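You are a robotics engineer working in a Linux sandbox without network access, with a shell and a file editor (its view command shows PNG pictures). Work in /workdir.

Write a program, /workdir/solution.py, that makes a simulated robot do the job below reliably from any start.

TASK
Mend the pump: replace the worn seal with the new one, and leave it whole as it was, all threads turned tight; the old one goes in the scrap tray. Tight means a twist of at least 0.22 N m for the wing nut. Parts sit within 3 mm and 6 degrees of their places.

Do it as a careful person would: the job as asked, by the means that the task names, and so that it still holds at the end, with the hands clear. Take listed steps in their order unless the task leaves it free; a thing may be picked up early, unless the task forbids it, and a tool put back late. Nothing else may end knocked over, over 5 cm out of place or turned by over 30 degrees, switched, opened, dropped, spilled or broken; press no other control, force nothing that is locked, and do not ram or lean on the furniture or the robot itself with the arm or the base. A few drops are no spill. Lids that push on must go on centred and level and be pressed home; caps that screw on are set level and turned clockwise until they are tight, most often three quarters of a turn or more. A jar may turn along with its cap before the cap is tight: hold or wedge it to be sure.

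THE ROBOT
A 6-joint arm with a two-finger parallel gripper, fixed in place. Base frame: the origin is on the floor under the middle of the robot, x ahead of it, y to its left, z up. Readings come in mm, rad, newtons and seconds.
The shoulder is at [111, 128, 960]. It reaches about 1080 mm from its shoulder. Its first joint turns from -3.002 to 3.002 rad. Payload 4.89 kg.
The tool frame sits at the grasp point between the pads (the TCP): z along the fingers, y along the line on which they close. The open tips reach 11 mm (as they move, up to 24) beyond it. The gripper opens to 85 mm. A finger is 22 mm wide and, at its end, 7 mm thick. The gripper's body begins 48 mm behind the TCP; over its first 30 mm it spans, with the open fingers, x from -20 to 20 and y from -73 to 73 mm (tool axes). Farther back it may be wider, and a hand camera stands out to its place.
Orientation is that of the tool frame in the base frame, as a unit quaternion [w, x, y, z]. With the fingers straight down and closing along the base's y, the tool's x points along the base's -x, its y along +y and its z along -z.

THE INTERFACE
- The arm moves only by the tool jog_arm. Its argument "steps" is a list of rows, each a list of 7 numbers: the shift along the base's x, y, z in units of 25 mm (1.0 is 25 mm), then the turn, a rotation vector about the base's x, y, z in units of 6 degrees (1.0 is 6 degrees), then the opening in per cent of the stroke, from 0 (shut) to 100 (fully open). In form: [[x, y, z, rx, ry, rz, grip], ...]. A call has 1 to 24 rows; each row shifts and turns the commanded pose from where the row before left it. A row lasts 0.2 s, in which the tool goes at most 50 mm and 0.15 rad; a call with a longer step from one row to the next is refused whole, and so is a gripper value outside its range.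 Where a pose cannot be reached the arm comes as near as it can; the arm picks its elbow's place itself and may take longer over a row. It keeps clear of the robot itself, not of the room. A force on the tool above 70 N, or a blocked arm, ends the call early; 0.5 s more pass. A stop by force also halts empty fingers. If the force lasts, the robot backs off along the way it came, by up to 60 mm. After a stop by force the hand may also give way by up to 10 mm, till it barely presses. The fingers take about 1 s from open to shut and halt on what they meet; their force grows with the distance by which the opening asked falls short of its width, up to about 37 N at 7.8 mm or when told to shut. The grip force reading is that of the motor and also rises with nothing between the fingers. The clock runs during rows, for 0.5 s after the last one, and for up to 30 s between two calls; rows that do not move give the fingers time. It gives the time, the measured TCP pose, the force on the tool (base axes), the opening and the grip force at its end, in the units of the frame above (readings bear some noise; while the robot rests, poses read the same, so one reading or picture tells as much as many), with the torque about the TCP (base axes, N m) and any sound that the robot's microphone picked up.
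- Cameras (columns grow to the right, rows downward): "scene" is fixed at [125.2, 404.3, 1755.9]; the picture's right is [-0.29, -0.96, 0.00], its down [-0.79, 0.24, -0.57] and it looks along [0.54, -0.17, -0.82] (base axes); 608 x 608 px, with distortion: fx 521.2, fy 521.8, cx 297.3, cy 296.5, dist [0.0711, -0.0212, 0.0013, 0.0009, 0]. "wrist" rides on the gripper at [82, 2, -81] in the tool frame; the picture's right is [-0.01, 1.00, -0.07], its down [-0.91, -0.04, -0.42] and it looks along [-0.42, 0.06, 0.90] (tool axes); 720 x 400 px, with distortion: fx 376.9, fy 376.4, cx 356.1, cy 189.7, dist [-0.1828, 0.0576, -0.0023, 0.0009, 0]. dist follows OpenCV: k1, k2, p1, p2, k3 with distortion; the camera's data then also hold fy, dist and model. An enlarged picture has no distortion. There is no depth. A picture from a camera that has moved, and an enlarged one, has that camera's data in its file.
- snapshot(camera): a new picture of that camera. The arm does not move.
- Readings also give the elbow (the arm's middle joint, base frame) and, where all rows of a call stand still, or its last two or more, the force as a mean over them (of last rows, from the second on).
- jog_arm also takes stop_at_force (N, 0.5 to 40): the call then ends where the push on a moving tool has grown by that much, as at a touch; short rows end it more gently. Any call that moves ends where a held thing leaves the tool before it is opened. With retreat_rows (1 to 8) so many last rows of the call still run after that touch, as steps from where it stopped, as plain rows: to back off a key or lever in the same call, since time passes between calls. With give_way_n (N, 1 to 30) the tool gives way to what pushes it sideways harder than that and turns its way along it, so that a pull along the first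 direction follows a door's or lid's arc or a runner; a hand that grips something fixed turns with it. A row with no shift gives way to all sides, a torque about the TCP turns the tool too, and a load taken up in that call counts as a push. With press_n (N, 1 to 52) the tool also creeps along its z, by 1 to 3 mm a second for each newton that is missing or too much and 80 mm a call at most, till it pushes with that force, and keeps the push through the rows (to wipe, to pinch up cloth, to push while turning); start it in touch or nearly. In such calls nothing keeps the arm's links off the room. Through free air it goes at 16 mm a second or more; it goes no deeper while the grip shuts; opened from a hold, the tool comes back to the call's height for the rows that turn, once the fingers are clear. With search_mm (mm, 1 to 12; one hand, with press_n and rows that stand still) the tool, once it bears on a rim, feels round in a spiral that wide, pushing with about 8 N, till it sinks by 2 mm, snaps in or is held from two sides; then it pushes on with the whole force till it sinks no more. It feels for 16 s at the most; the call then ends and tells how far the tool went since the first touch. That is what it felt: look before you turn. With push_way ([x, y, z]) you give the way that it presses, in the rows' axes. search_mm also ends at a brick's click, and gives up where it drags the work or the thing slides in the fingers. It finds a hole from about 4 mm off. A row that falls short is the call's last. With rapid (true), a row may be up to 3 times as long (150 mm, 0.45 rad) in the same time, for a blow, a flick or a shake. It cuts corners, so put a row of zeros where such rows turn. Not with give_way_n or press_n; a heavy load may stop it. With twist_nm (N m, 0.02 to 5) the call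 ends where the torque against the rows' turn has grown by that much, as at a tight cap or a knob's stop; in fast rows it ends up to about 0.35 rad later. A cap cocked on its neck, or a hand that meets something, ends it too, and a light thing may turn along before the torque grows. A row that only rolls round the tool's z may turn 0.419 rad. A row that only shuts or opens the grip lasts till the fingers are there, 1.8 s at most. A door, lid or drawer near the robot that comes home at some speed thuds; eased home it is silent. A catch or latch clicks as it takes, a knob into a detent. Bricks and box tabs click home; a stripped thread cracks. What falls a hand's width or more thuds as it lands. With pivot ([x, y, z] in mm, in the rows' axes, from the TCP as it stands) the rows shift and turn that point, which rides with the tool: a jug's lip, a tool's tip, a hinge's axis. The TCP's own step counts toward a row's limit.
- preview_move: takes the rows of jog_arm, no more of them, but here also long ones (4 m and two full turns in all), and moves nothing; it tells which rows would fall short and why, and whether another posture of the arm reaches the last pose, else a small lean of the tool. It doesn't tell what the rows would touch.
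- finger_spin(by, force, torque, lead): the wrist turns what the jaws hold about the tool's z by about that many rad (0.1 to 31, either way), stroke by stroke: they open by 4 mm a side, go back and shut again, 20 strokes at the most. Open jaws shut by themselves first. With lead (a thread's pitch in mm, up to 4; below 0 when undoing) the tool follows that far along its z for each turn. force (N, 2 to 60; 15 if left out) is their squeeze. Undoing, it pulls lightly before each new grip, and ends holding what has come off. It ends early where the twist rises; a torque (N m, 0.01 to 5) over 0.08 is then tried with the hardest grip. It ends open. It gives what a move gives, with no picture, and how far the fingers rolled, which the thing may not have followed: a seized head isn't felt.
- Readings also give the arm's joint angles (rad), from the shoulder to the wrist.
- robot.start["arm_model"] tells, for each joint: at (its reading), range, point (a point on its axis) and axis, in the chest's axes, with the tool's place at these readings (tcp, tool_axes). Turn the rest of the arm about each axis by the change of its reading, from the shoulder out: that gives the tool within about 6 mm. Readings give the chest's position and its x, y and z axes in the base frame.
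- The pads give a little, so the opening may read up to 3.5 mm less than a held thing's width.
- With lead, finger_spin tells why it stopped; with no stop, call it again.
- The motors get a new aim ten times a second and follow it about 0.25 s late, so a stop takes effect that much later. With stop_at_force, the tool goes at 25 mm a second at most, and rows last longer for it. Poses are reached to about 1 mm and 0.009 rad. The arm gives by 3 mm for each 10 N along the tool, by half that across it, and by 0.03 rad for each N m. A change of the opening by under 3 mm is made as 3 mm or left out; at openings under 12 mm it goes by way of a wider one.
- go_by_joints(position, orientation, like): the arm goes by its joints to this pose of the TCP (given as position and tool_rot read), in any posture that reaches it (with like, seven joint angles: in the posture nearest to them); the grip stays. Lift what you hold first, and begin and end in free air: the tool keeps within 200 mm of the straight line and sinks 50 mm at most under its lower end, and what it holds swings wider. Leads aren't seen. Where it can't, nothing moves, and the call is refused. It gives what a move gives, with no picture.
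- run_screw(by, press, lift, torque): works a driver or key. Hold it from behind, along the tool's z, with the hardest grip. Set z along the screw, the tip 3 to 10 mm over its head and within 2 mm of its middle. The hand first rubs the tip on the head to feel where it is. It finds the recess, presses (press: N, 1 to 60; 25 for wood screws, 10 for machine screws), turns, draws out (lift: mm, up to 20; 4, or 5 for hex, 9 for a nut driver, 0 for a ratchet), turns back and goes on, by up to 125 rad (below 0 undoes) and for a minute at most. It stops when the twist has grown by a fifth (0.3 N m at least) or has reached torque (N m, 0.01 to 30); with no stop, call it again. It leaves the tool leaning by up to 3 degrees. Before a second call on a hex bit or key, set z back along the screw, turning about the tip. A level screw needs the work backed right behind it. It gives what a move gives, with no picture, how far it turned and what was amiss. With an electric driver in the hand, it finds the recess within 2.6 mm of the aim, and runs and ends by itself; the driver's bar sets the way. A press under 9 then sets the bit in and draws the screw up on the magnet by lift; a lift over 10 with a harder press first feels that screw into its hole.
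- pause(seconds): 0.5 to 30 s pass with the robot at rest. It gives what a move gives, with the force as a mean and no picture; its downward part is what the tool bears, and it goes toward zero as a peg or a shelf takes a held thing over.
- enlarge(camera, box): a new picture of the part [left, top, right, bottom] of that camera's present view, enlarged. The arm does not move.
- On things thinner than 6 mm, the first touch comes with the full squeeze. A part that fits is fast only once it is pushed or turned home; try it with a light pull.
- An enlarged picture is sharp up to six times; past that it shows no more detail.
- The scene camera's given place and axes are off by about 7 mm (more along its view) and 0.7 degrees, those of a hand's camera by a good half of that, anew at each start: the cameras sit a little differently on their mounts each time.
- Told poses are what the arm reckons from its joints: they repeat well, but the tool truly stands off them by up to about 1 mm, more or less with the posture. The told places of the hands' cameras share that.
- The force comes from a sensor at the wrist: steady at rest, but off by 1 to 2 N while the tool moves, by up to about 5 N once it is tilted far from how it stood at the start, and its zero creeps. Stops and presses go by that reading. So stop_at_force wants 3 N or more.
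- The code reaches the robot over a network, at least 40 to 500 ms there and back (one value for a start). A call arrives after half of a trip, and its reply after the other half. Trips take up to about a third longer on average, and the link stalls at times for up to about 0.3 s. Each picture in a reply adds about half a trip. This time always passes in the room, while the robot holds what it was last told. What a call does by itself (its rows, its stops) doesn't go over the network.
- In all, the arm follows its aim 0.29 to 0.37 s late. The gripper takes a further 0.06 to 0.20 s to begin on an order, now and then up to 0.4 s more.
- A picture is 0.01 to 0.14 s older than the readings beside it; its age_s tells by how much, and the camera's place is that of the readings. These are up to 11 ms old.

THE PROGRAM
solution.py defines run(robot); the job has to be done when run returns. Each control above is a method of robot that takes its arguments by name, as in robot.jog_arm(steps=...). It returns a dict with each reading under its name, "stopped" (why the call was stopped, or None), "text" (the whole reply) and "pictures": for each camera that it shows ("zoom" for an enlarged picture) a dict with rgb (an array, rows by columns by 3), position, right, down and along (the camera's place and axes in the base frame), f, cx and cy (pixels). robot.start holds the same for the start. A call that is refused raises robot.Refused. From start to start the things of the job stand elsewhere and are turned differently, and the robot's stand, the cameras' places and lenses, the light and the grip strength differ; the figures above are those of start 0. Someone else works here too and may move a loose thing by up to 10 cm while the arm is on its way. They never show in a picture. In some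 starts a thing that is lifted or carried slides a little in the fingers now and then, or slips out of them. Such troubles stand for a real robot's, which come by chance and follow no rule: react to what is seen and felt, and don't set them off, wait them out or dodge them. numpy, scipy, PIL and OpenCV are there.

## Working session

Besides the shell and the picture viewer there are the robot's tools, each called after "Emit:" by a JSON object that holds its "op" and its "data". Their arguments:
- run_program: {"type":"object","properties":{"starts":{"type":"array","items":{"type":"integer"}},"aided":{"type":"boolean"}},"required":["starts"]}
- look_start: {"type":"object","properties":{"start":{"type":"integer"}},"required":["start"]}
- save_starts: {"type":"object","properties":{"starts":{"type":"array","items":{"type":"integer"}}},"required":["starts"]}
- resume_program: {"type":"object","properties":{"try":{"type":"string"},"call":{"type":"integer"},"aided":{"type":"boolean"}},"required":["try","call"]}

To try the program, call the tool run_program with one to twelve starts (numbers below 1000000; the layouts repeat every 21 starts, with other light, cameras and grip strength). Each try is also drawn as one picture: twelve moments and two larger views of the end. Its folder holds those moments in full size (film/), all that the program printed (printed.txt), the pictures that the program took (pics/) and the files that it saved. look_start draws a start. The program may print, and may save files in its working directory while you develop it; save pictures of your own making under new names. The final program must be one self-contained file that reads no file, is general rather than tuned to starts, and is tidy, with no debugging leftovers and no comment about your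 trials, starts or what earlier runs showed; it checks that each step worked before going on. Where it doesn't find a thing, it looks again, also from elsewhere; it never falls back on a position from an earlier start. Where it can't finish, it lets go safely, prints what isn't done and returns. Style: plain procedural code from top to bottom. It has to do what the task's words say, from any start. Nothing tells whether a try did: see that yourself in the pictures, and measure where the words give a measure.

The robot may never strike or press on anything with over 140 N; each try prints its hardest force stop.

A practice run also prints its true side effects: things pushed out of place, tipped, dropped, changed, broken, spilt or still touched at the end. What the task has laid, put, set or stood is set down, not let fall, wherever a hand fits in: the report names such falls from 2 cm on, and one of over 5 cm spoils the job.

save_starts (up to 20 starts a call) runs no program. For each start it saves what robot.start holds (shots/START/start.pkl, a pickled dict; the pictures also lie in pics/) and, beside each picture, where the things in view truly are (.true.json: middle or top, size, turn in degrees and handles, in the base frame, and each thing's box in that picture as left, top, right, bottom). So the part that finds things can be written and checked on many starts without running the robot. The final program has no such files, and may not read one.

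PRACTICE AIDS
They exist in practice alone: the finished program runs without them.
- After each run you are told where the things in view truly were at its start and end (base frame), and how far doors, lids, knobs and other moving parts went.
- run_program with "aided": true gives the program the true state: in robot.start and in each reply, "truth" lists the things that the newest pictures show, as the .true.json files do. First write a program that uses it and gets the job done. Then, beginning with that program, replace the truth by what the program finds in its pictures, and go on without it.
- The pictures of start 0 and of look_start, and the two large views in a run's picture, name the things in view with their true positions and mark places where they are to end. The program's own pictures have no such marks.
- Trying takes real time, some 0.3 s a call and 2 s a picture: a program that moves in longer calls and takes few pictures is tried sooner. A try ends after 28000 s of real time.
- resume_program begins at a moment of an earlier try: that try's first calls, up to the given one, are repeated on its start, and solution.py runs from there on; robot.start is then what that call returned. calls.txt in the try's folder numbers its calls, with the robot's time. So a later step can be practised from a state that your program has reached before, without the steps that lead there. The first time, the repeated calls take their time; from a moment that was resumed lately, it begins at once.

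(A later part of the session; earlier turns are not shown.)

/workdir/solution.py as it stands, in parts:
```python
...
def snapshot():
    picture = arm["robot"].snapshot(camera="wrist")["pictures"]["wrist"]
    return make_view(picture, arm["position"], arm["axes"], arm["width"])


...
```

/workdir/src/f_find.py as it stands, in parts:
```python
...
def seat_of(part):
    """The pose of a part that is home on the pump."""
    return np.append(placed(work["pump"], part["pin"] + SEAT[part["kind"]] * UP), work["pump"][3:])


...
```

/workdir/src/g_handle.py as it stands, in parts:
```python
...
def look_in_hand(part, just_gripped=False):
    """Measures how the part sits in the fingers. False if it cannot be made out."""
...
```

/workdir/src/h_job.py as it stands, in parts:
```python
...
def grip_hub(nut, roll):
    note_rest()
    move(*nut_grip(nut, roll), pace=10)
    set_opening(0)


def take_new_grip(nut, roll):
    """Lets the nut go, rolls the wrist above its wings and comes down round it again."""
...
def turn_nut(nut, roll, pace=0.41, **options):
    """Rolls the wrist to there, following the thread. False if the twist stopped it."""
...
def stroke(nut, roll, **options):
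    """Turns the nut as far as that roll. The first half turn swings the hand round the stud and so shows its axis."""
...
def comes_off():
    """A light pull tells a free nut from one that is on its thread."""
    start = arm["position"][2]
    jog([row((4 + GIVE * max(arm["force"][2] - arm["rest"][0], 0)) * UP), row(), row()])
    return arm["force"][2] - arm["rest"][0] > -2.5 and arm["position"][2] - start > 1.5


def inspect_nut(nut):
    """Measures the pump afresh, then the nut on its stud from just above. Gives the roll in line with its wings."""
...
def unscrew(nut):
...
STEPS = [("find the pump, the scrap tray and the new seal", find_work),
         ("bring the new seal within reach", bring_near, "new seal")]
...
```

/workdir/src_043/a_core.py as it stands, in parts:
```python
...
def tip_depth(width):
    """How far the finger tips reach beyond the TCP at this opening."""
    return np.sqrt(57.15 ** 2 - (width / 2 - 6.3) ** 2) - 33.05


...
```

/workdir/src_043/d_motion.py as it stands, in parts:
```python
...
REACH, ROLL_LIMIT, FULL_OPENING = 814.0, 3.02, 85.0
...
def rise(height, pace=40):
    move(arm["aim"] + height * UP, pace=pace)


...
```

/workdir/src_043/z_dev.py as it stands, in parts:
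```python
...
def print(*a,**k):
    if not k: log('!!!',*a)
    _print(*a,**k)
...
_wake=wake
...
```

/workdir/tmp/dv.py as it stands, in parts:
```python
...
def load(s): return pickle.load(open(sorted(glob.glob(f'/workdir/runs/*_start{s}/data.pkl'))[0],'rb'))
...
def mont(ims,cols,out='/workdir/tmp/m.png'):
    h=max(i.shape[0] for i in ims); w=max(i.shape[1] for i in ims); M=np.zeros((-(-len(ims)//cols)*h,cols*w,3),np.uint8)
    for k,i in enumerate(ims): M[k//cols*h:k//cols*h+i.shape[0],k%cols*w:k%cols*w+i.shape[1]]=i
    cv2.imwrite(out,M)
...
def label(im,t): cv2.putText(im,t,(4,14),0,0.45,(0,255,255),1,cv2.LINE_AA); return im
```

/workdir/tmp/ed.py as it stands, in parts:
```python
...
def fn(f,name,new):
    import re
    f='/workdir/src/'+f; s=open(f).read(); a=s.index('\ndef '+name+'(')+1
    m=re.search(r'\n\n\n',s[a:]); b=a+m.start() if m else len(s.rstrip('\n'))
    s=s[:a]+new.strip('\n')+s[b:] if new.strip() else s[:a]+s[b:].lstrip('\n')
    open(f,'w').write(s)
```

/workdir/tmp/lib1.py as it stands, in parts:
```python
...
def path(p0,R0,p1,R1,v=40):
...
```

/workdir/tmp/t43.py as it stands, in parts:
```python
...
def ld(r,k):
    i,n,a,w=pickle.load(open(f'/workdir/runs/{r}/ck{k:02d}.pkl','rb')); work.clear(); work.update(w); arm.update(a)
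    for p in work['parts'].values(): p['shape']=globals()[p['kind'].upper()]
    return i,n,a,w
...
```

View /workdir/runs/045_start126/film.png

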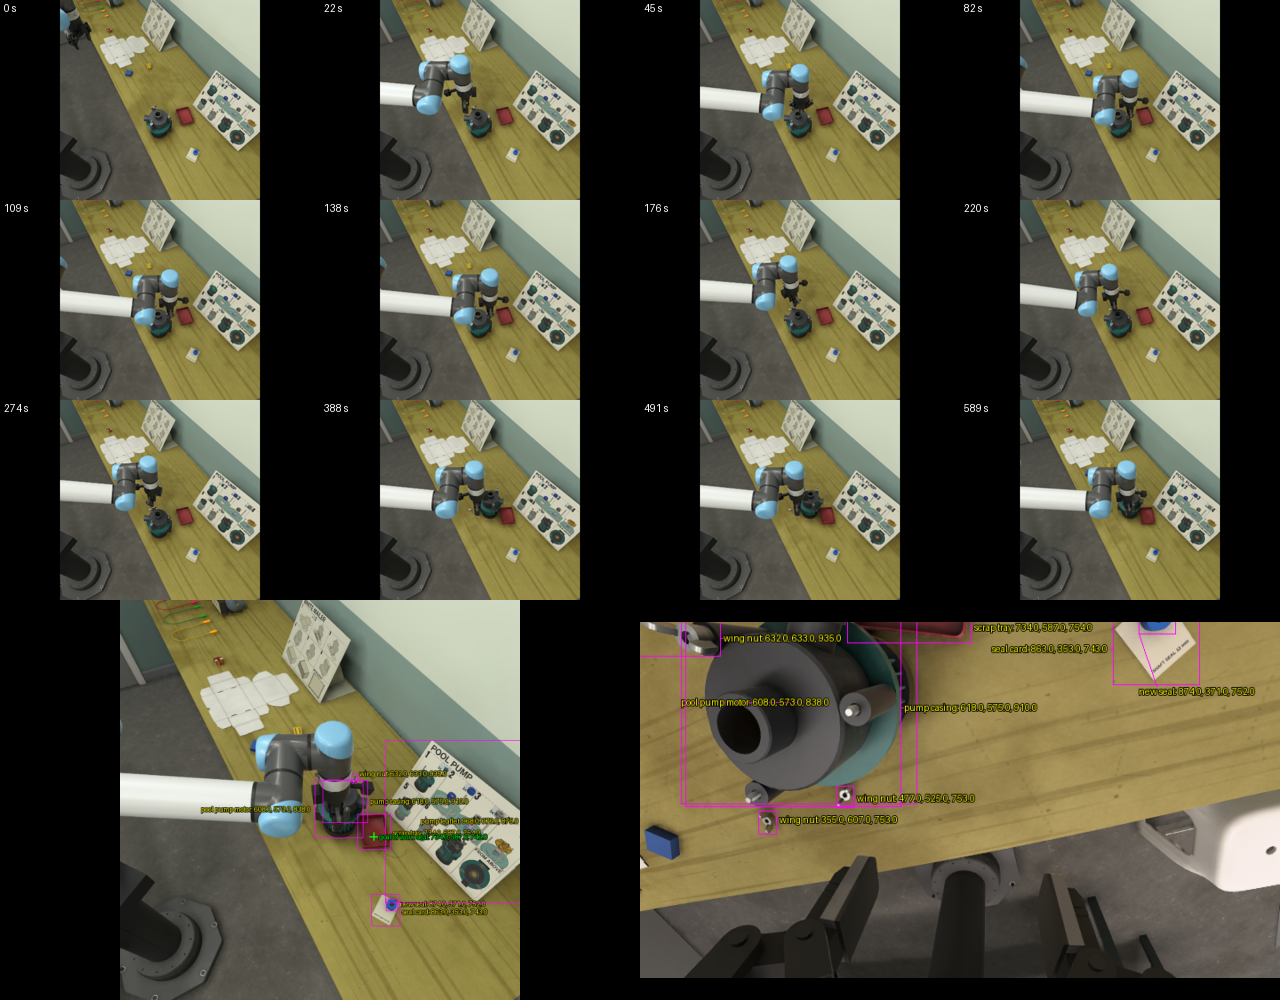

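```bash
cd /workdir && cp solution.py final_045.py && rm -rf src_045 && cp -r src src_045 && ls runs | grep ^044; cat > tmp/t61.py <<'E'
exec(open('/workdir/tmp/dv.py').read())
d='/workdir/runs/'+sys.argv[1]; a,b=int(sys.argv[2]),int(sys.argv[3])
P=sorted(glob.glob(f'{d}/pics/*.png'),key=lambda f:(int(os.path.basename(f).split('_')[0]),f))
ims=[]
for f in P:
    n=int(os.path.basename(f).split('_')[0])
    if a<=n<=b:
        j=json.load(open(f[:-4]+'.json'))
        im=cv2.imread(f); ims.append(label(cv2.resize(im,(300,167),interpolation=cv2.INTER_AREA),'%d %s'%(n,np.round(j['position']).astype(int))))
mont(ims,6); print(len(ims))
E
python3 tmp/t61.py 045_start126 90 235; awk '{printf "%s:%s:%s ", $1,$2,substr($4,1,1)}' runs/045_start126/calls.txt | cut -c900-2700
```

```text
31
j 89:186.6:j 90:191.3:j 91:192.9:j 92:194.7:j 93:197.2:j 94:199.8:j 95:204.6:j 96:206.1:j 97:207.9:j 98:210.7:j 99:213.3:j 100:218.1:j 101:219.6:j 102:221.4:j 103:223.9:j 104:226.5:j 105:231.3:j 106:232.8:j 107:234.6:j 108:237.1:j 109:239.7:j 110:241.3:j 111:247.0:j 112:248.5:j 113:250.3:j 114:252.8:j 115:255.5:j 116:257.1:j 117:258.6:j 118:258.9:e 119:260.6:j 120:262.2:j 121:264.1:j 122:269.4:j 123:269.7:e 124:270.5:e 125:272.4:j 126:272.6:e 127:274.5:j 128:275.6:j 129:275.9:e 130:278.4:j 131:280.1:j 132:282.7:j 133:283.9:j 134:285.5:j 135:287.1:j 136:287.3:e 137:288.9:j 138:293.7:j 139:295.6:j 140:295.9:e 141:298.1:j 142:301.7:j 143:303.7:j 144:306.9:j 145:308.8:j 146:309.1:e 147:311.6:j 148:313.6:j 149:315.1:j 150:316.5:j 151:319.4:j 152:321.0:j 153:326.8:j 154:330.3:j 155:330.6:e 156:332.9:j 157:335.0:j 158:335.3:e 159:336.6:j 160:338.2:j 161:338.4:e 162:340.0:j 163:342.4:j 164:346.0:j 165:348.1:j 166:348.4:e 167:350.9:j 168:353.1:j 169:354.9:j 170:356.3:j 171:358.2:j 172:360.8:j 173:361.1:e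 174:362.4:j 175:362.6:s 176:363.1:e 177:366.2:j 178:366.5:s 179:367.0:e 180:372.1:j 181:372.4:s 182:372.9:e 183:376.0:j 184:376.2:s 185:376.7:e 186:382.1:j 187:382.3:s 188:382.8:e 189:388.1:j 190:388.4:s 191:388.9:e 192:392.0:j 193:392.3:s 194:392.7:e 195:397.9:j 196:398.1:s 197:398.6:e 198:401.8:j 199:402.0:s 200:402.5:e 201:407.8:j 202:408.1:s 203:408.6:e 204:413.9:j 205:414.2:s 206:414.6:e 207:417.8:j 208:418.0:s 209:418.5:e 210:423.6:j 211:423.9:s 212:424.4:e 213:427.5:j 214:427.8:s 215:428.2:e 216:433.6:j 217:433.8:s 218:434.3:e 219:439.7:j 220:439.9:s 221:440.4:e 222:443.5:j 223:443.8:s 224:444.3:e 225:449.4:j 226:449.7:s 227:450.1:e 228:453.3:j 229:453.5:s 230:454.0:e 231:459.3:j 232:459.6:s 233:460.1:e 234:465.4:j 235:465.7:s 236:466.1:e 237:469.3:j 238:469.6:s 239:470.0:
```

View /workdir/tmp/m.png

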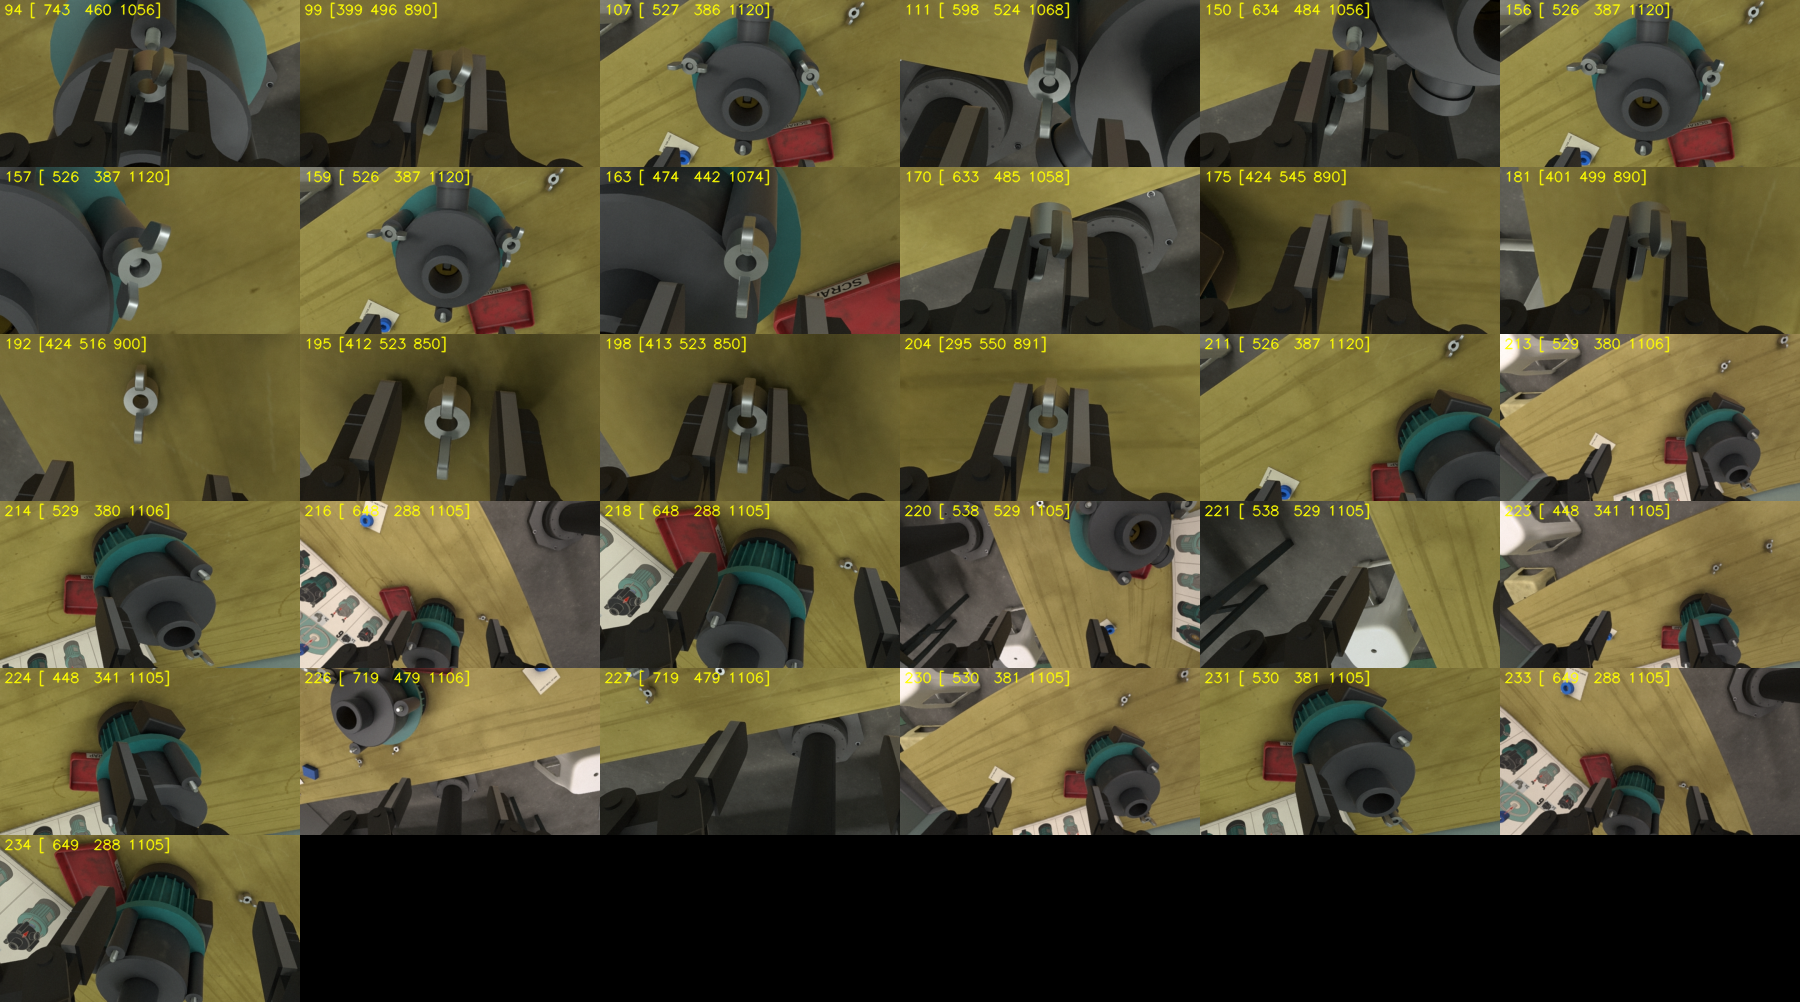

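```bash
cd /workdir && cat > tmp/probe.py <<'E'
def run(robot):
    s = robot.start
    print(s["text"][:900])
    r = robot.snapshot(camera="scene")
    print([(t["name"], t.get("centre"), t.get("yaw")) for t in r.get("truth", []) if "motor" in t["name"] or "nut" in t["name"]])
E
cp tmp/probe.py solution.py; ls runs/045_start126/film
```

```text
00_0s.png
01_22s.png
02_45s.png
03_82s.png
04_109s.png
05_138s.png
06_176s.png
07_220s.png
08_274s.png
09_388s.png
10_491s.png
11_589s.png
```

Emit:
{"op": "resume_program", "data": {"try": "045_start126", "call": 154, "aided": true}}

```text
start 126: the program ran to its end; ended at 331 s after 1 calls; force stops 0; side effects: none; picture: runs/046_start126/film.png
truly, at the start (base frame, mm): pool pump motor middle [609.0, 415.0, 838.0], turned -69.0 degrees; new seal middle [874.0, 371.0, 752.0], turned 120.0 degrees; brass impeller middle [605.0, 414.0, 911.0], turned -69.0 degrees; pump casing middle [600.0, 412.0, 910.0], turned -69.0 degrees; wing nut middle [664.0, 436.0, 935.0], turned -69.0 degrees; wing nut middle [557.0, 454.0, 936.0], turned 61.0 degrees; wing nut middle [595.0, 352.0, 935.0], turned -69.0 degrees; tray top [722.0, 578.0, 746.0], turned -50.0 degrees
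truly, at the end (base frame, mm): pool pump motor middle [608.0, 573.0, 838.0], turned 101.0 degrees; new seal middle [874.0, 371.0, 752.0], turned 120.0 degrees; pump casing middle [618.0, 575.0, 910.0], turned 101.0 degrees; wing nut middle [477.0, 525.0, 753.0], turned 0.0 degrees; wing nut middle [454.0, 452.0, 753.0], turned -58.0 degrees; wing nut middle [632.0, 633.0, 935.0], turned 100.0 degrees; tray top [734.0, 587.0, 746.0], turned -60.0 degrees; scrap tray middle [734.0, 587.0, 754.0], turned -60.0 degrees; seal card middle [863.0, 353.0, 743.0], turned -6.0 degrees
clock: 330.3
position: [462.5, 443.2, 818.8]
tool_rot: [0.0, 0.498, 0.867, -0.002]
contact_force: [-0.3, -0.4, -0.1]
wrist_torque: [0.04, -0.04, 0.02]
width: 46.4
grasp_force: 0.0
joint angles: [0.607, 0.497, 0.0, 1.841, 2.335, 1.571, 1.651]
elbow: [221.9, 121.0, 1334.0]
joints allow a turn about the tool's z of: [1.396, -4.712]
chest position: [-0.1, -0.0, 960.3]
chest axes: [[1.0, 0.0, 0.0], [0.0, 1.0, 0.0], [0.0, 0.0, 1.0]]
[('pool pump motor', [608.0, 573.0, 838.0], 101.0), ('wing nut', [477.0, 525.0, 753.0], 0.0), ('wing nut', [454.0, 452.0, 753.0], -58.0), ('wing nut', [632.0, 633.0, 935.0], 100.0)]
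```

Emit:
{"op": "resume_program", "data": {"try": "045_start126", "call": 141, "aided": true}}

```text
start 126: the program ran to its end; ended at 299 s after 1 calls; force stops 0; side effects: pp nut1 is still touched; picture: runs/047_start126/film.png
truly, at the start (base frame, mm): pool pump motor middle [609.0, 415.0, 838.0], turned -69.0 degrees; new seal middle [874.0, 371.0, 752.0], turned 120.0 degrees; brass impeller middle [605.0, 414.0, 911.0], turned -69.0 degrees; pump casing middle [600.0, 412.0, 910.0], turned -69.0 degrees; wing nut middle [664.0, 436.0, 935.0], turned -69.0 degrees; wing nut middle [557.0, 454.0, 936.0], turned 61.0 degrees; wing nut middle [595.0, 352.0, 935.0], turned -69.0 degrees; tray top [722.0, 578.0, 746.0], turned -50.0 degrees
truly, at the end (base frame, mm): pool pump motor middle [608.0, 573.0, 838.0], turned 101.0 degrees; new seal middle [874.0, 371.0, 752.0], turned 120.0 degrees; pump casing middle [618.0, 575.0, 910.0], turned 101.0 degrees; wing nut middle [477.0, 525.0, 753.0], turned 0.0 degrees; wing nut middle [475.0, 603.0, 774.0], turned 30.0 degrees; wing nut middle [632.0, 633.0, 935.0], turned 100.0 degrees; tray top [734.0, 587.0, 746.0], turned -60.0 degrees; scrap tray middle [734.0, 587.0, 754.0], turned -60.0 degrees; bearing box middle [155.0, 767.0, 751.0], turned 103.0 degrees; carbon brush box middle [271.0, 906.0, 751.0], turned -53.0 degrees
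clock: 298.1
position: [478.8, 607.3, 788.6]
tool_rot: [0.0, -0.428, 0.904, 0.001]
contact_force: [-0.9, -0.8, -0.2]
wrist_torque: [0.12, -0.13, -0.01]
width: 14.4
grasp_force: 35.9
joint angles: [0.784, 0.799, 0.0, 1.386, 2.187, 1.569, -0.101]
elbow: [270.9, 220.0, 1256.0]
joints allow a turn about the tool's z of: [3.142, -2.967]
chest position: [-0.1, -0.0, 960.3]
chest axes: [[1.0, 0.0, 0.0], [0.0, 1.0, 0.0], [0.0, 0.0, 1.0]]
stopped in row 6: the force on the tool changed by as much as was asked; the commanded pose now lies on the row's line, as far along as the tool got
[('pool pump motor', [608.0, 573.0, 838.0], 101.0), ('wing nut', [477.0, 525.0, 753.0], 0.0), ('wing nut', [475.0, 603.0, 774.0], 30.0), ('wing nut', [632.0, 633.0, 935.0], 100.0)]
```

Emit:
{"op": "resume_program", "data": {"try": "045_start126", "call": 150, "aided": true}}

```text
start 126: the program ran to its end; ended at 317 s after 1 calls; force stops 0; side effects: none; picture: runs/048_start126/film.png
truly, at the start (base frame, mm): pool pump motor middle [609.0, 415.0, 838.0], turned -69.0 degrees; new seal middle [874.0, 371.0, 752.0], turned 120.0 degrees; brass impeller middle [605.0, 414.0, 911.0], turned -69.0 degrees; pump casing middle [600.0, 412.0, 910.0], turned -69.0 degrees; wing nut middle [664.0, 436.0, 935.0], turned -69.0 degrees; wing nut middle [557.0, 454.0, 936.0], turned 61.0 degrees; wing nut middle [595.0, 352.0, 935.0], turned -69.0 degrees; tray top [722.0, 578.0, 746.0], turned -50.0 degrees
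truly, at the end (base frame, mm): pool pump motor middle [608.0, 573.0, 838.0], turned 101.0 degrees; new seal middle [874.0, 371.0, 752.0], turned 120.0 degrees; pump casing middle [618.0, 575.0, 910.0], turned 101.0 degrees; wing nut middle [477.0, 525.0, 753.0], turned 0.0 degrees; wing nut middle [454.0, 452.0, 753.0], turned -58.0 degrees; wing nut middle [632.0, 633.0, 935.0], turned 100.0 degrees; tray top [734.0, 587.0, 746.0], turned -60.0 degrees; scrap tray middle [734.0, 587.0, 754.0], turned -60.0 degrees; seal card middle [863.0, 353.0, 743.0], turned -6.0 degrees; bearing box middle [155.0, 767.0, 751.0], turned 103.0 degrees
clock: 316.5
position: [462.9, 444.0, 804.1]
tool_rot: [0.0, 0.339, 0.941, 0.003]
contact_force: [-0.3, -1.2, -1.2]
wrist_torque: [0.18, -0.04, 0.01]
width: 32.4
grasp_force: 0.0
joint angles: [0.607, 0.522, 0.0, 1.855, 2.382, 1.567, 1.299]
elbow: [229.9, 127.0, 1329.0]
joints allow a turn about the tool's z of: [1.745, -4.363]
chest position: [-0.1, -0.0, 960.3]
chest axes: [[1.0, 0.0, 0.0], [0.0, 1.0, 0.0], [0.0, 0.0, 1.0]]
[('pool pump motor', [608.0, 573.0, 838.0], 101.0), ('wing nut', [477.0, 525.0, 753.0], 0.0), ('wing nut', [454.0, 452.0, 753.0], -58.0), ('wing nut', [632.0, 633.0, 935.0], 100.0)]
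```

```bash
cd /workdir && cat > tmp/probe.py <<'E'
def run(robot):
    s = robot.start
    print(s["position"], s["contact_force"], s["wrist_torque"], s["width"], s["joint angles"][6], s["stopped"], s["text"].split("\n")[12:])
    robot.enlarge(camera="wrist", box=[200, 60, 520, 380])
    robot.snapshot(camera="scene")
E
cp tmp/probe.py solution.py
```

```text
(no output)
```

Emit:
{"op": "resume_program", "data": {"try": "045_start126", "call": 131}}

```text
start 126: the program ran to its end; ended at 281 s after 2 calls; force stops 0; side effects: pp nut1 is still touched; picture: runs/049_start126/film.png
truly, at the start (base frame, mm): pool pump motor middle [609.0, 415.0, 838.0], turned -69.0 degrees; new seal middle [874.0, 371.0, 752.0], turned 120.0 degrees; brass impeller middle [605.0, 414.0, 911.0], turned -69.0 degrees; pump casing middle [600.0, 412.0, 910.0], turned -69.0 degrees; wing nut middle [664.0, 436.0, 935.0], turned -69.0 degrees; wing nut middle [557.0, 454.0, 936.0], turned 61.0 degrees; wing nut middle [595.0, 352.0, 935.0], turned -69.0 degrees; tray top [722.0, 578.0, 746.0], turned -50.0 degrees
truly, at the end (base frame, mm): pool pump motor middle [609.0, 415.0, 838.0], turned -69.0 degrees; new seal middle [874.0, 371.0, 752.0], turned 120.0 degrees; brass impeller middle [605.0, 414.0, 911.0], turned -69.0 degrees; pump casing middle [600.0, 412.0, 910.0], turned -69.0 degrees; wing nut middle [477.0, 525.0, 753.0], turned 0.0 degrees; wing nut middle [557.0, 453.0, 941.0], turned 9.0 degrees; wing nut middle [595.0, 352.0, 935.0], turned -69.0 degrees; tray top [722.0, 578.0, 746.0], turned -50.0 degrees; scrap tray middle [722.0, 578.0, 754.0], turned -50.0 degrees; seal card middle [863.0, 353.0, 743.0], turned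 -6.0 degrees
[556.3, 453.3, 957.5] [0.0, -1.7, -0.2] [0.24, -0.02, 0.02] 15.1 0.372 None ['chest axes: [[1.0, 0.0, 0.0], [0.0, 1.0, 0.0], [0.0, 0.0, 1.0]]']
```

Emit:
{"op": "resume_program", "data": {"try": "045_start126", "call": 132}}

```text
start 126: the program ran to its end; ended at 284 s after 2 calls; force stops 0; side effects: pp nut1 is still touched; picture: runs/050_start126/film.png
truly, at the start (base frame, mm): pool pump motor middle [609.0, 415.0, 838.0], turned -69.0 degrees; new seal middle [874.0, 371.0, 752.0], turned 120.0 degrees; brass impeller middle [605.0, 414.0, 911.0], turned -69.0 degrees; pump casing middle [600.0, 412.0, 910.0], turned -69.0 degrees; wing nut middle [664.0, 436.0, 935.0], turned -69.0 degrees; wing nut middle [557.0, 454.0, 936.0], turned 61.0 degrees; wing nut middle [595.0, 352.0, 935.0], turned -69.0 degrees; tray top [722.0, 578.0, 746.0], turned -50.0 degrees
truly, at the end (base frame, mm): pool pump motor middle [568.0, 533.0, 851.0], turned 89.0 degrees; new seal middle [874.0, 371.0, 752.0], turned 120.0 degrees; pump casing middle [552.0, 517.0, 921.0], turned 89.0 degrees; wing nut middle [477.0, 525.0, 753.0], turned 0.0 degrees; wing nut middle [565.0, 456.0, 945.0], turned 164.0 degrees; wing nut middle [569.0, 563.0, 964.0], turned 89.0 degrees; tray top [722.0, 578.0, 746.0], turned -50.0 degrees; scrap tray middle [722.0, 578.0, 754.0], turned -50.0 degrees; seal card middle [863.0, 353.0, 743.0], turned -6.0 degrees
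[558.1, 455.3, 960.2] [5.3, 3.3, 3.6] [0.64, -0.13, -0.5] 15.5 -2.754 None []
```

```bash
cd /workdir && python3 - <<'E'
exec(open('/workdir/tmp/dv.py').read())
ims=[]
for f in ('157','163'):
    ims.append(label(cv2.imread(f'/workdir/runs/045_start126/pics/{f}_zoom.png')[:,160:560].copy(),f))
for r in ('049','050'):
    P=sorted(glob.glob(f'/workdir/runs/{r}_start126/pics/*.png'),key=lambda f:(int(os.path.basename(f).split('_')[0]),f))
    ims.append(label(cv2.imread(P[-2])[:,160:560].copy(),r)); ims.append(cv2.resize(cv2.imread(P[-1])[260:460,200:400],(400,400)))
mont(ims,3)
E
```

```text
(no output)
```

View /workdir/tmp/m.png

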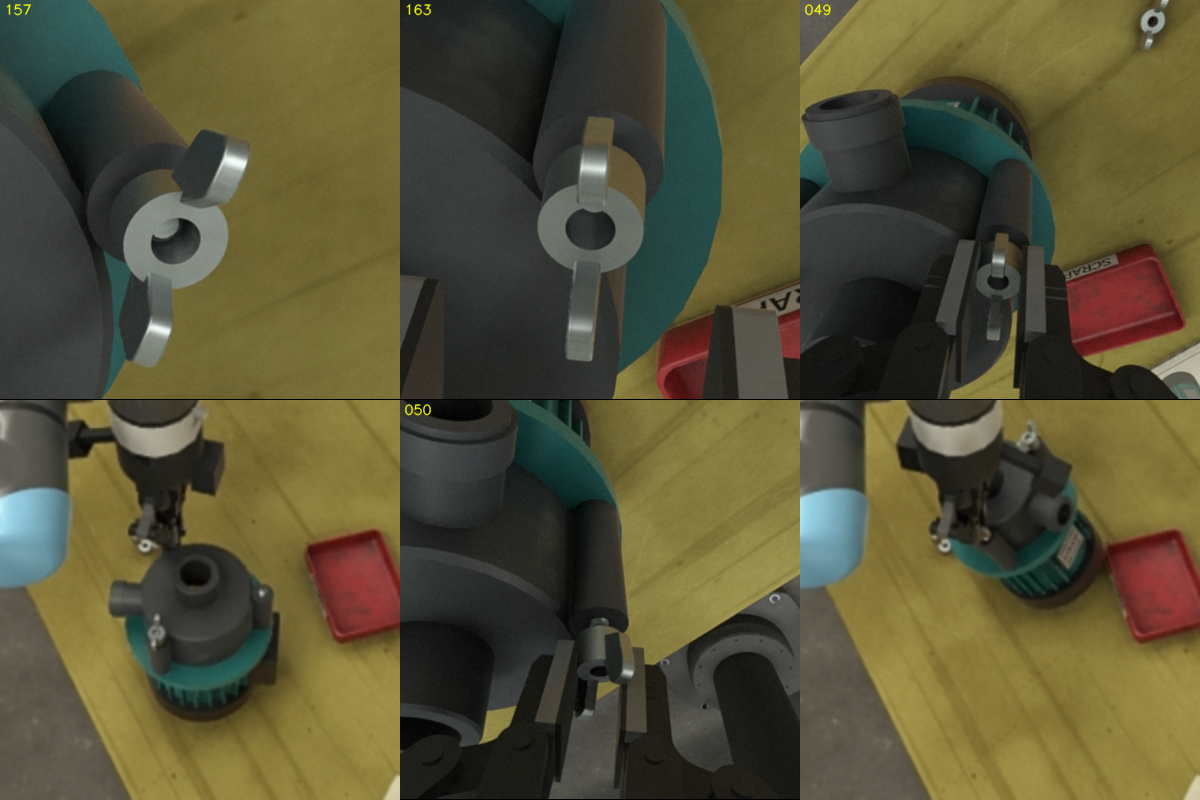

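```bash
cd /workdir && cat > solution.py <<'E'
import numpy as np
def run(robot):
    def go(tag, rows, **k):
        r = robot.jog_arm(steps=rows, **k)
        print(tag, r["position"], r.get("mean force", r["contact_force"]), r["wrist_torque"], r["width"], r["joint angles"][6], (r["stopped"] or "")[:60])
    Z = [0, 0, 0, 0, 0, 0, 0]
    go("pull", [[0, 0, 4 / 25, 0, 0, 0, 0], Z, Z])
    go("pull", [[0, 0, 2 / 25, 0, 0, 0, 0], Z, Z])
    go("back", [[0, 0, -6 / 25, 0, 0, 0, 0], Z, Z])
    for i in range(5):
        go("ccw", [[0, 0, 0, 0, 0, 1, 0]] * 4, twist_nm=0.15)
E
grep -h -A40 'wing nut slipped' runs/0[34]*/log.txt | grep -E 'ONPUMP.*nut True' | cut -c1-150; tmp/L 042_103 40 75 170
```

```text
 102  182   ONPUMP second wing nut True [-0.    0.01  0.62] ([792.0, -148.0, 908.0], 2.0, 0, 899.0)
 40 82 turn_nut<stroke [704.6 454.3 928.2] ln 0.4 rl -3.00 F [-2.8,-1.8,0.3] T [0.06,0.04,-0.04] w 13.2 
 41 83 turn_nut<stroke [704.4 454.3 928.2] ln 0.3 rl -3.01 F [0.0,-0.3,0.2] T [0.04,0.11,0.02] w 13.2 
 42 88 take_new_grip<unscrew [704.6 454.3 953.2] ln 0.1 rl 3.02 F [0.2,0.1,-0.1] T [-0.02,0.03,0.0] w 30.0 
 43 89 reaches<grip_hub [705. 454.4 928.4] ln 0.2 rl 3.02 F [0.5,0.0,0.0] T [0.01,0.07,0.01] w 30.0 
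 44 91 set_opening<grip_hub [705. 454.3 928.3] ln 0.2 rl 3.02 F [0.38,-0.26,0.07] T [0.0,0.01,0.05] w 12.7 
 45 95 turn_nut<stroke [705. 454.2 928.8] ln 0.3 rl -0.12 F [0.2,-0.2,-3.0] T [-0.01,0.03,0.03] w 12.4 
 46 97 turn_nut<stroke [704.8 454.3 929.1] ln 0.1 rl -3.02 F [-0.6,-0.7,-3.9] T [0.04,0.02,-0.02] w 12.4 
 47 103 take_new_grip<unscrew [705.1 454.6 954.8] ln 0.0 rl 3.02 F [0.6,-0.2,-0.5] T [0.03,0.09,0.0] w 30.5 
 48 104 reaches<grip_hub [705.2 454.5 930.1] ln 0.0 rl 3.02 F [0.7,0.2,-0.2] T [-0.02,0.1,0.01] w 30.5 
 49 106 set_opening<grip_hub [705.1 454.3 930.2] ln 0.1 rl 3.02 F [0.48,-0.43,-0.03] T [0.01,0.05,-0.03] w 12.4 
 50 108 turn_nut<stroke [705. 454.2 930.6] ln 0.3 rl -0.12 F [0.8,-0.2,0.5] T [-0.02,0.09,-0.01] w 12.4 
 51 111 turn_nut<stroke [705.3 454.4 931. ] ln 0.2 rl -3.02 F [0.2,0.1,-3.7] T [-0.01,0.05,-0.03] w 12.4 
 52 116 take_new_grip<unscrew [705.3 454.7 956.7] ln 0.0 rl 3.02 F [0.5,-0.2,-0.4] T [0.03,0.07,0.0] w 30.5 
 53 117 reaches<grip_hub [705.4 454.4 931.8] ln 0.1 rl 3.02 F [0.3,-0.1,-0.2] T [0.01,0.05,0.0] w 30.5 
 54 119 set_opening<grip_hub [705.3 454.3 931.8] ln 0.0 rl 3.02 F [0.16,-0.06,-0.09] T [0.01,0.04,-0.02] w 12.4 
 55 122 turn_nut<stroke [705. 454.1 932.3] ln 0.3 rl -0.12 F [0.8,-0.3,0.3] T [0.02,0.06,-0.03] w 12.4 
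 56 124 turn_nut<stroke [705.2 454.3 932.6] ln 0.2 rl -3.02 F [0.5,0.3,-0.2] T [0.0,0.04,-0.03] w 12.4 
 57 126 comes_off<unscrew [705.2 454.3 932.7] ln 0.2 rl -3.02 F [0.75,-0.09,-9.91] T [0.07,-0.02,0.03] w 12.4 
 58 131 take_new_grip<unscrew [705.1 454.2 962. ] ln 0.2 rl 3.02 F [0.2,0.1,-0.4] T [-0.01,0.03,-0.01] w 30.5 
 59 133 reaches<grip_hub [705.1 454.1 931.6] ln 0.3 rl 3.02 F [0.5,0.2,-0.2] T [-0.02,0.08,0.02] w 30.5 
 60 135 set_opening<grip_hub [704.9 454.2 931.8] ln 0.3 rl 3.02 F [0.37,0.48,0.02] T [-0.07,0.1,-0.01] w 12.4 
 61 137 turn_nut<stroke [705. 454.3 932.4] ln 0.3 rl -0.12 F [0.4,0.4,0.1] T [-0.01,0.01,-0.02] w 12.4 
 62 140 turn_nut<stroke [704.9 454.3 932.8] ln 0.3 rl -3.02 F [0.6,-0.3,-3.1] T [-0.05,0.07,-0.03] w 12.4 
 63 141 comes_off<unscrew [704.9 454.3 932.8] ln 0.3 rl -3.02 F [0.65,-0.02,-12.41] T [-0.05,0.08,0.01] w 12.4 
 64 147 take_new_grip<unscrew [705. 454.1 962.7] ln 0.1 rl 3.03 F [0.6,-0.3,-0.6] T [0.05,0.08,-0.01] w 30.5 
 65 149 reaches<grip_hub [705.1 454.3 933.2] ln 0.1 rl 3.02 F [0.3,-0.1,-0.3] T [0.01,0.06,0.02] w 30.5 
 66 150 set_opening<grip_hub [705. 454.4 933.4] ln 0.2 rl 3.02 F [0.49,0.43,-0.01] T [-0.01,0.03,-0.02] w 12.4 
 67 153 turn_nut<stroke [704.8 454.2 933.7] ln 0.2 rl -0.12 F [0.5,0.1,0.0] T [-0.02,0.04,-0.01] w 12.4 
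 68 155 turn_nut<stroke [705. 454.2 935.1] ln 0.3 rl -3.02 F [0.0,0.0,-0.5] T [0.01,0.0,0.01] w 12.4 
 69 157 comes_off<unscrew [704.6 454.2 938.9] ln 0.2 rl -3.02 F [0.62,0.04,-0.83] T [-0.02,0.07,0.0] w 12.4 
 70 158 reaches<rise [704.7 454.2 950.5] ln 0.2 rl -3.02 F [0.5,-0.1,-0.9] T [0.01,0.06,-0.01] w 12.4 
 71 158 SEE look_in_hand<look_in_hand NUT [71] [705.3 454.48 924.38] [-0.03 -0.07 -2.74] k 0.916 sup 0.99
 71 158 HOLD first wing nut True [0.76 -0.05 26.11] [-0.28 -0.09] est [705.3 454.48 924.38] true ([705.0,454.0,933.0],177.0,0,923.0)
 72 160 reaches<travel [704.7 454.4 973.4] ln 0.2 rl -3.02 F [0.6,-0.1,-1.1] T [0.02,0.1,-0.01] w 12.4 
 73 166 reaches<travel [569.4 460.9 974.6] ln 0.4 rl 0.43 F [0.4,0.1,-0.2] T [-0.01,0.06,0.01] w 12.4 
 74 168 reaches<travel [569.3 461.4 804.9] ln 0.4 rl 0.44 F [0.5,0.3,-0.4] T [-0.03,0.07,-0.01] w 12.4 
 75 168 SEE look_in_hand<look_in_hand NUT [75] [568.81 461.46 778.78] [0. 0.01 164.66] k 0.916 sup 0.97
 75 168 HOLD first wing nut True [0.63 0.22 26.12] [-0.34 -0.25] est [568.81 461.46 778.78] true ([570.0,461.0,787.0],-15.0,0,778.0)
```

Emit:
{"op": "resume_program", "data": {"try": "045_start126", "call": 131}}

```text
start 126: the program ran to its end; ended at 292 s after 8 calls; force stops 0; side effects: pp nut1 is still touched; picture: runs/051_start126/film.png
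truly, at the start (base frame, mm): pool pump motor middle [609.0, 415.0, 838.0], turned -69.0 degrees; new seal middle [874.0, 371.0, 752.0], turned 120.0 degrees; brass impeller middle [605.0, 414.0, 911.0], turned -69.0 degrees; pump casing middle [600.0, 412.0, 910.0], turned -69.0 degrees; wing nut middle [664.0, 436.0, 935.0], turned -69.0 degrees; wing nut middle [557.0, 454.0, 936.0], turned 61.0 degrees; wing nut middle [595.0, 352.0, 935.0], turned -69.0 degrees; tray top [722.0, 578.0, 746.0], turned -50.0 degrees
truly, at the end (base frame, mm): pool pump motor middle [609.0, 415.0, 838.0], turned -68.0 degrees; new seal middle [874.0, 371.0, 752.0], turned 120.0 degrees; brass impeller middle [605.0, 414.0, 911.0], turned -68.0 degrees; pump casing middle [600.0, 411.0, 910.0], turned -68.0 degrees; wing nut middle [477.0, 525.0, 753.0], turned 0.0 degrees; wing nut middle [556.0, 452.0, 941.0], turned 12.0 degrees; wing nut middle [596.0, 352.0, 935.0], turned -68.0 degrees; tray top [722.0, 578.0, 746.0], turned -50.0 degrees; scrap tray middle [722.0, 578.0, 754.0], turned -50.0 degrees; seal card middle [863.0, 353.0, 743.0], turned -6.0 degrees
pull [556.7, 453.6, 961.6] [0.18, -1.23, -2.36] [0.14, -0.04, 0.01] 15.1 0.374 
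pull [556.4, 453.4, 963.5] [0.21, -0.78, -0.63] [0.14, 0.06, 0.0] 15.1 0.374 
back [556.3, 453.2, 957.8] [-0.16, -0.97, 0.43] [0.11, -0.01, 0.04] 15.1 0.372 
ccw [556.3, 453.1, 957.7] [0.2, -0.1, -0.3] [0.01, 0.0, 0.02] 14.0 -0.042 stopped in row 4: the torque grew by the amount asked; the c
ccw [556.4, 453.2, 957.7] [0.3, -1.4, -0.3] [0.2, -0.03, 0.03] 14.0 -0.063 stopped in row 2: the torque grew by the amount asked; the c
ccw [556.4, 453.1, 957.7] [0.4, -1.3, -0.2] [0.14, 0.06, -0.15] 14.4 -0.086 stopped in row 2: the torque grew by the amount asked; the c
ccw [556.4, 453.0, 957.7] [0.1, -0.8, 0.1] [0.08, 0.03, -0.28] 14.4 -0.096 stopped in row 2: the torque grew by the amount asked; the c
ccw [556.4, 452.3, 957.8] [-1.0, -2.8, 0.4] [0.01, 0.0, -0.27] 14.4 -0.112 stopped in row 2: the torque grew by the amount asked; the c
```

```bash
cd /workdir && cat > tmp/e62.py <<'E'
exec(open('/workdir/tmp/ed.py').read())
fn('h_job.py','unscrew','''def unscrew(nut):
    grip_hub(nut, inspect_nut(nut))
    for again in range(13):
        height = nut["pose"][2] - seat_of(nut)[2]
        if height > 4.5 and comes_off():
            nut["hold"] = np.array([0, 0, tip_depth(nut["width"]) + nut["tips"]]), np.diag([1.0, -1, -1])
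            nut["place"] = "hand"
            rise(12, pace=4)
            look_in_hand(nut, just_gripped=True)
            return
        if again:
            take_new_grip(nut, ROLL_LIMIT)
        # Off its seat a nut turns freely. One that binds would swing the pump round, so it is eased in again.
        if height < 3:
            stroke(nut, -ROLL_LIMIT)
        elif not stroke(nut, -ROLL_LIMIT, pace=0.3 if again else 0.13, twist_nm=0.2):
            turn_nut(nut, ROLL_LIMIT, 0.26, press_n=5)
    raise RuntimeError(f"the {nut['name']} does not come off")
''')
E
python3 tmp/e62.py; cat build.sh; cat > tmp/x_first.py <<'E'
STEPS[1:]=[("stop",lambda:None)]
E
sh build.sh tmp/x_first.py
```

```text
cd /workdir; cat src/[a-y]_*.py src/z_dev.py $@ > solution.py; python3 -c "import ast;ast.parse(open('solution.py').read())"; python3 -m pyflakes solution.py 2>/dev/null | grep -v redefinition
```

Emit:
{"op": "resume_program", "data": {"try": "045_start126", "call": 0, "aided": true}}

```text
refused: call: 1 to 308 in that try
```

```bash
cd /workdir && cat > tmp/x_first.py <<'E'
STEPS[1:]=[("stop",lambda:None)]
def wake(robot):
    robot.start=dict(robot.start,pictures=robot.snapshot(camera="wrist")["pictures"]); _wake(robot)
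E
sh build.sh tmp/x_first.py
```

```text
(no output)
```

Emit:
{"op": "resume_program", "data": {"try": "045_start126", "call": 1, "aided": true}}

```text
start 126: the program ran to its end; ended at 62 s after 34 calls; force stops 0; side effects: none; picture: runs/052_start126/film.png
truly, at the start (base frame, mm): pool pump motor middle [609.0, 415.0, 838.0], turned -69.0 degrees; new seal middle [874.0, 371.0, 752.0], turned 120.0 degrees; brass impeller middle [605.0, 414.0, 911.0], turned -69.0 degrees; pump casing middle [600.0, 412.0, 910.0], turned -69.0 degrees; wing nut middle [664.0, 436.0, 935.0], turned -69.0 degrees; wing nut middle [557.0, 454.0, 936.0], turned 61.0 degrees; wing nut middle [595.0, 352.0, 935.0], turned -69.0 degrees; tray top [722.0, 578.0, 746.0], turned -50.0 degrees
truly, at the end (base frame, mm): pool pump motor middle [609.0, 415.0, 838.0], turned -69.0 degrees; new seal middle [874.0, 371.0, 752.0], turned 120.0 degrees; brass impeller middle [605.0, 414.0, 911.0], turned -69.0 degrees; pump casing middle [600.0, 412.0, 910.0], turned -69.0 degrees; wing nut middle [664.0, 436.0, 935.0], turned -69.0 degrees; wing nut middle [557.0, 454.0, 936.0], turned 61.0 degrees; wing nut middle [595.0, 352.0, 935.0], turned -69.0 degrees; tray top [722.0, 578.0, 746.0], turned -50.0 degrees; scrap tray middle [722.0, 578.0, 754.0], turned -50.0 degrees; seal card middle [863.0, 353.0, 743.0], turned -6.0 degrees
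The pump is mended.
```

```bash
cd /workdir && python3 - <<'E'
__name__='x'
exec(open('/workdir/tmp/t43.py').read())
i,n,a,w=ld('052_start126',1)
print([(k,p['pose'][:3]) for k,p in w['parts'].items()][:3])
p=w['parts']['first wing nut']; p['place']='loose'; p['pose'][:3]=[477,525,w['table']]; p['pose'][5]=0
p=w['parts']['second wing nut']; p['place']='lost'; p['pose'][2]+=30
a['aim']=None; a['opening']=17
pickle.dump((3,121,a,w),open('/workdir/tmp/ck126.pkl','wb')); open('/workdir/tmp/resume.txt','w').write('/workdir/tmp/ck126.pkl')
E
cat > tmp/x_b.py <<'E'
del STEPS[5:]
_co=comes_off; _cn=[0]
def comes_off():
    _cn[0]+=1
    return _cn[0]>1 and _co()
E
sh build.sh tmp/x_b.py
```

```text
[('first wing nut', array([663.3 , 435.84, 924.51])), ('second wing nut', array([556.62, 453.7 , 925.05])), ('third wing nut', array([594.43, 352.31, 924.51]))]
```

Emit:
{"op": "resume_program", "data": {"try": "045_start126", "call": 121, "aided": true}}

```text
start 126: the program ran to its end; ended at 434 s after 78 calls; force stops 0; side effects: none; picture: runs/053_start126/film.png
truly, at the start (base frame, mm): pool pump motor middle [609.0, 415.0, 838.0], turned -69.0 degrees; new seal middle [874.0, 371.0, 752.0], turned 120.0 degrees; brass impeller middle [605.0, 414.0, 911.0], turned -69.0 degrees; pump casing middle [600.0, 412.0, 910.0], turned -69.0 degrees; wing nut middle [664.0, 436.0, 935.0], turned -69.0 degrees; wing nut middle [557.0, 454.0, 936.0], turned 61.0 degrees; wing nut middle [595.0, 352.0, 935.0], turned -69.0 degrees; tray top [722.0, 578.0, 746.0], turned -50.0 degrees
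truly, at the end (base frame, mm): pool pump motor middle [609.0, 415.0, 838.0], turned -69.0 degrees; new seal middle [874.0, 371.0, 752.0], turned 120.0 degrees; brass impeller middle [605.0, 414.0, 911.0], turned -69.0 degrees; pump casing middle [600.0, 412.0, 910.0], turned -69.0 degrees; wing nut middle [477.0, 525.0, 753.0], turned 0.0 degrees; wing nut middle [479.0, 608.0, 753.0], turned 15.0 degrees; wing nut middle [407.0, 569.0, 753.0], turned 0.0 degrees; tray top [722.0, 578.0, 746.0], turned -50.0 degrees; scrap tray middle [722.0, 578.0, 754.0], turned -50.0 degrees; bearing box middle [155.0, 767.0, 751.0], turned 103.0 degrees; carbon brush box middle [271.0, 906.0, 751.0], turned -53.0 degrees
truly, parts that move: white mailer right inner wall turns from 90 (shut) to 0 (open) degrees: 0 at the start, 0 to 0 on the way, 0 at the end
The pump is mended.
```

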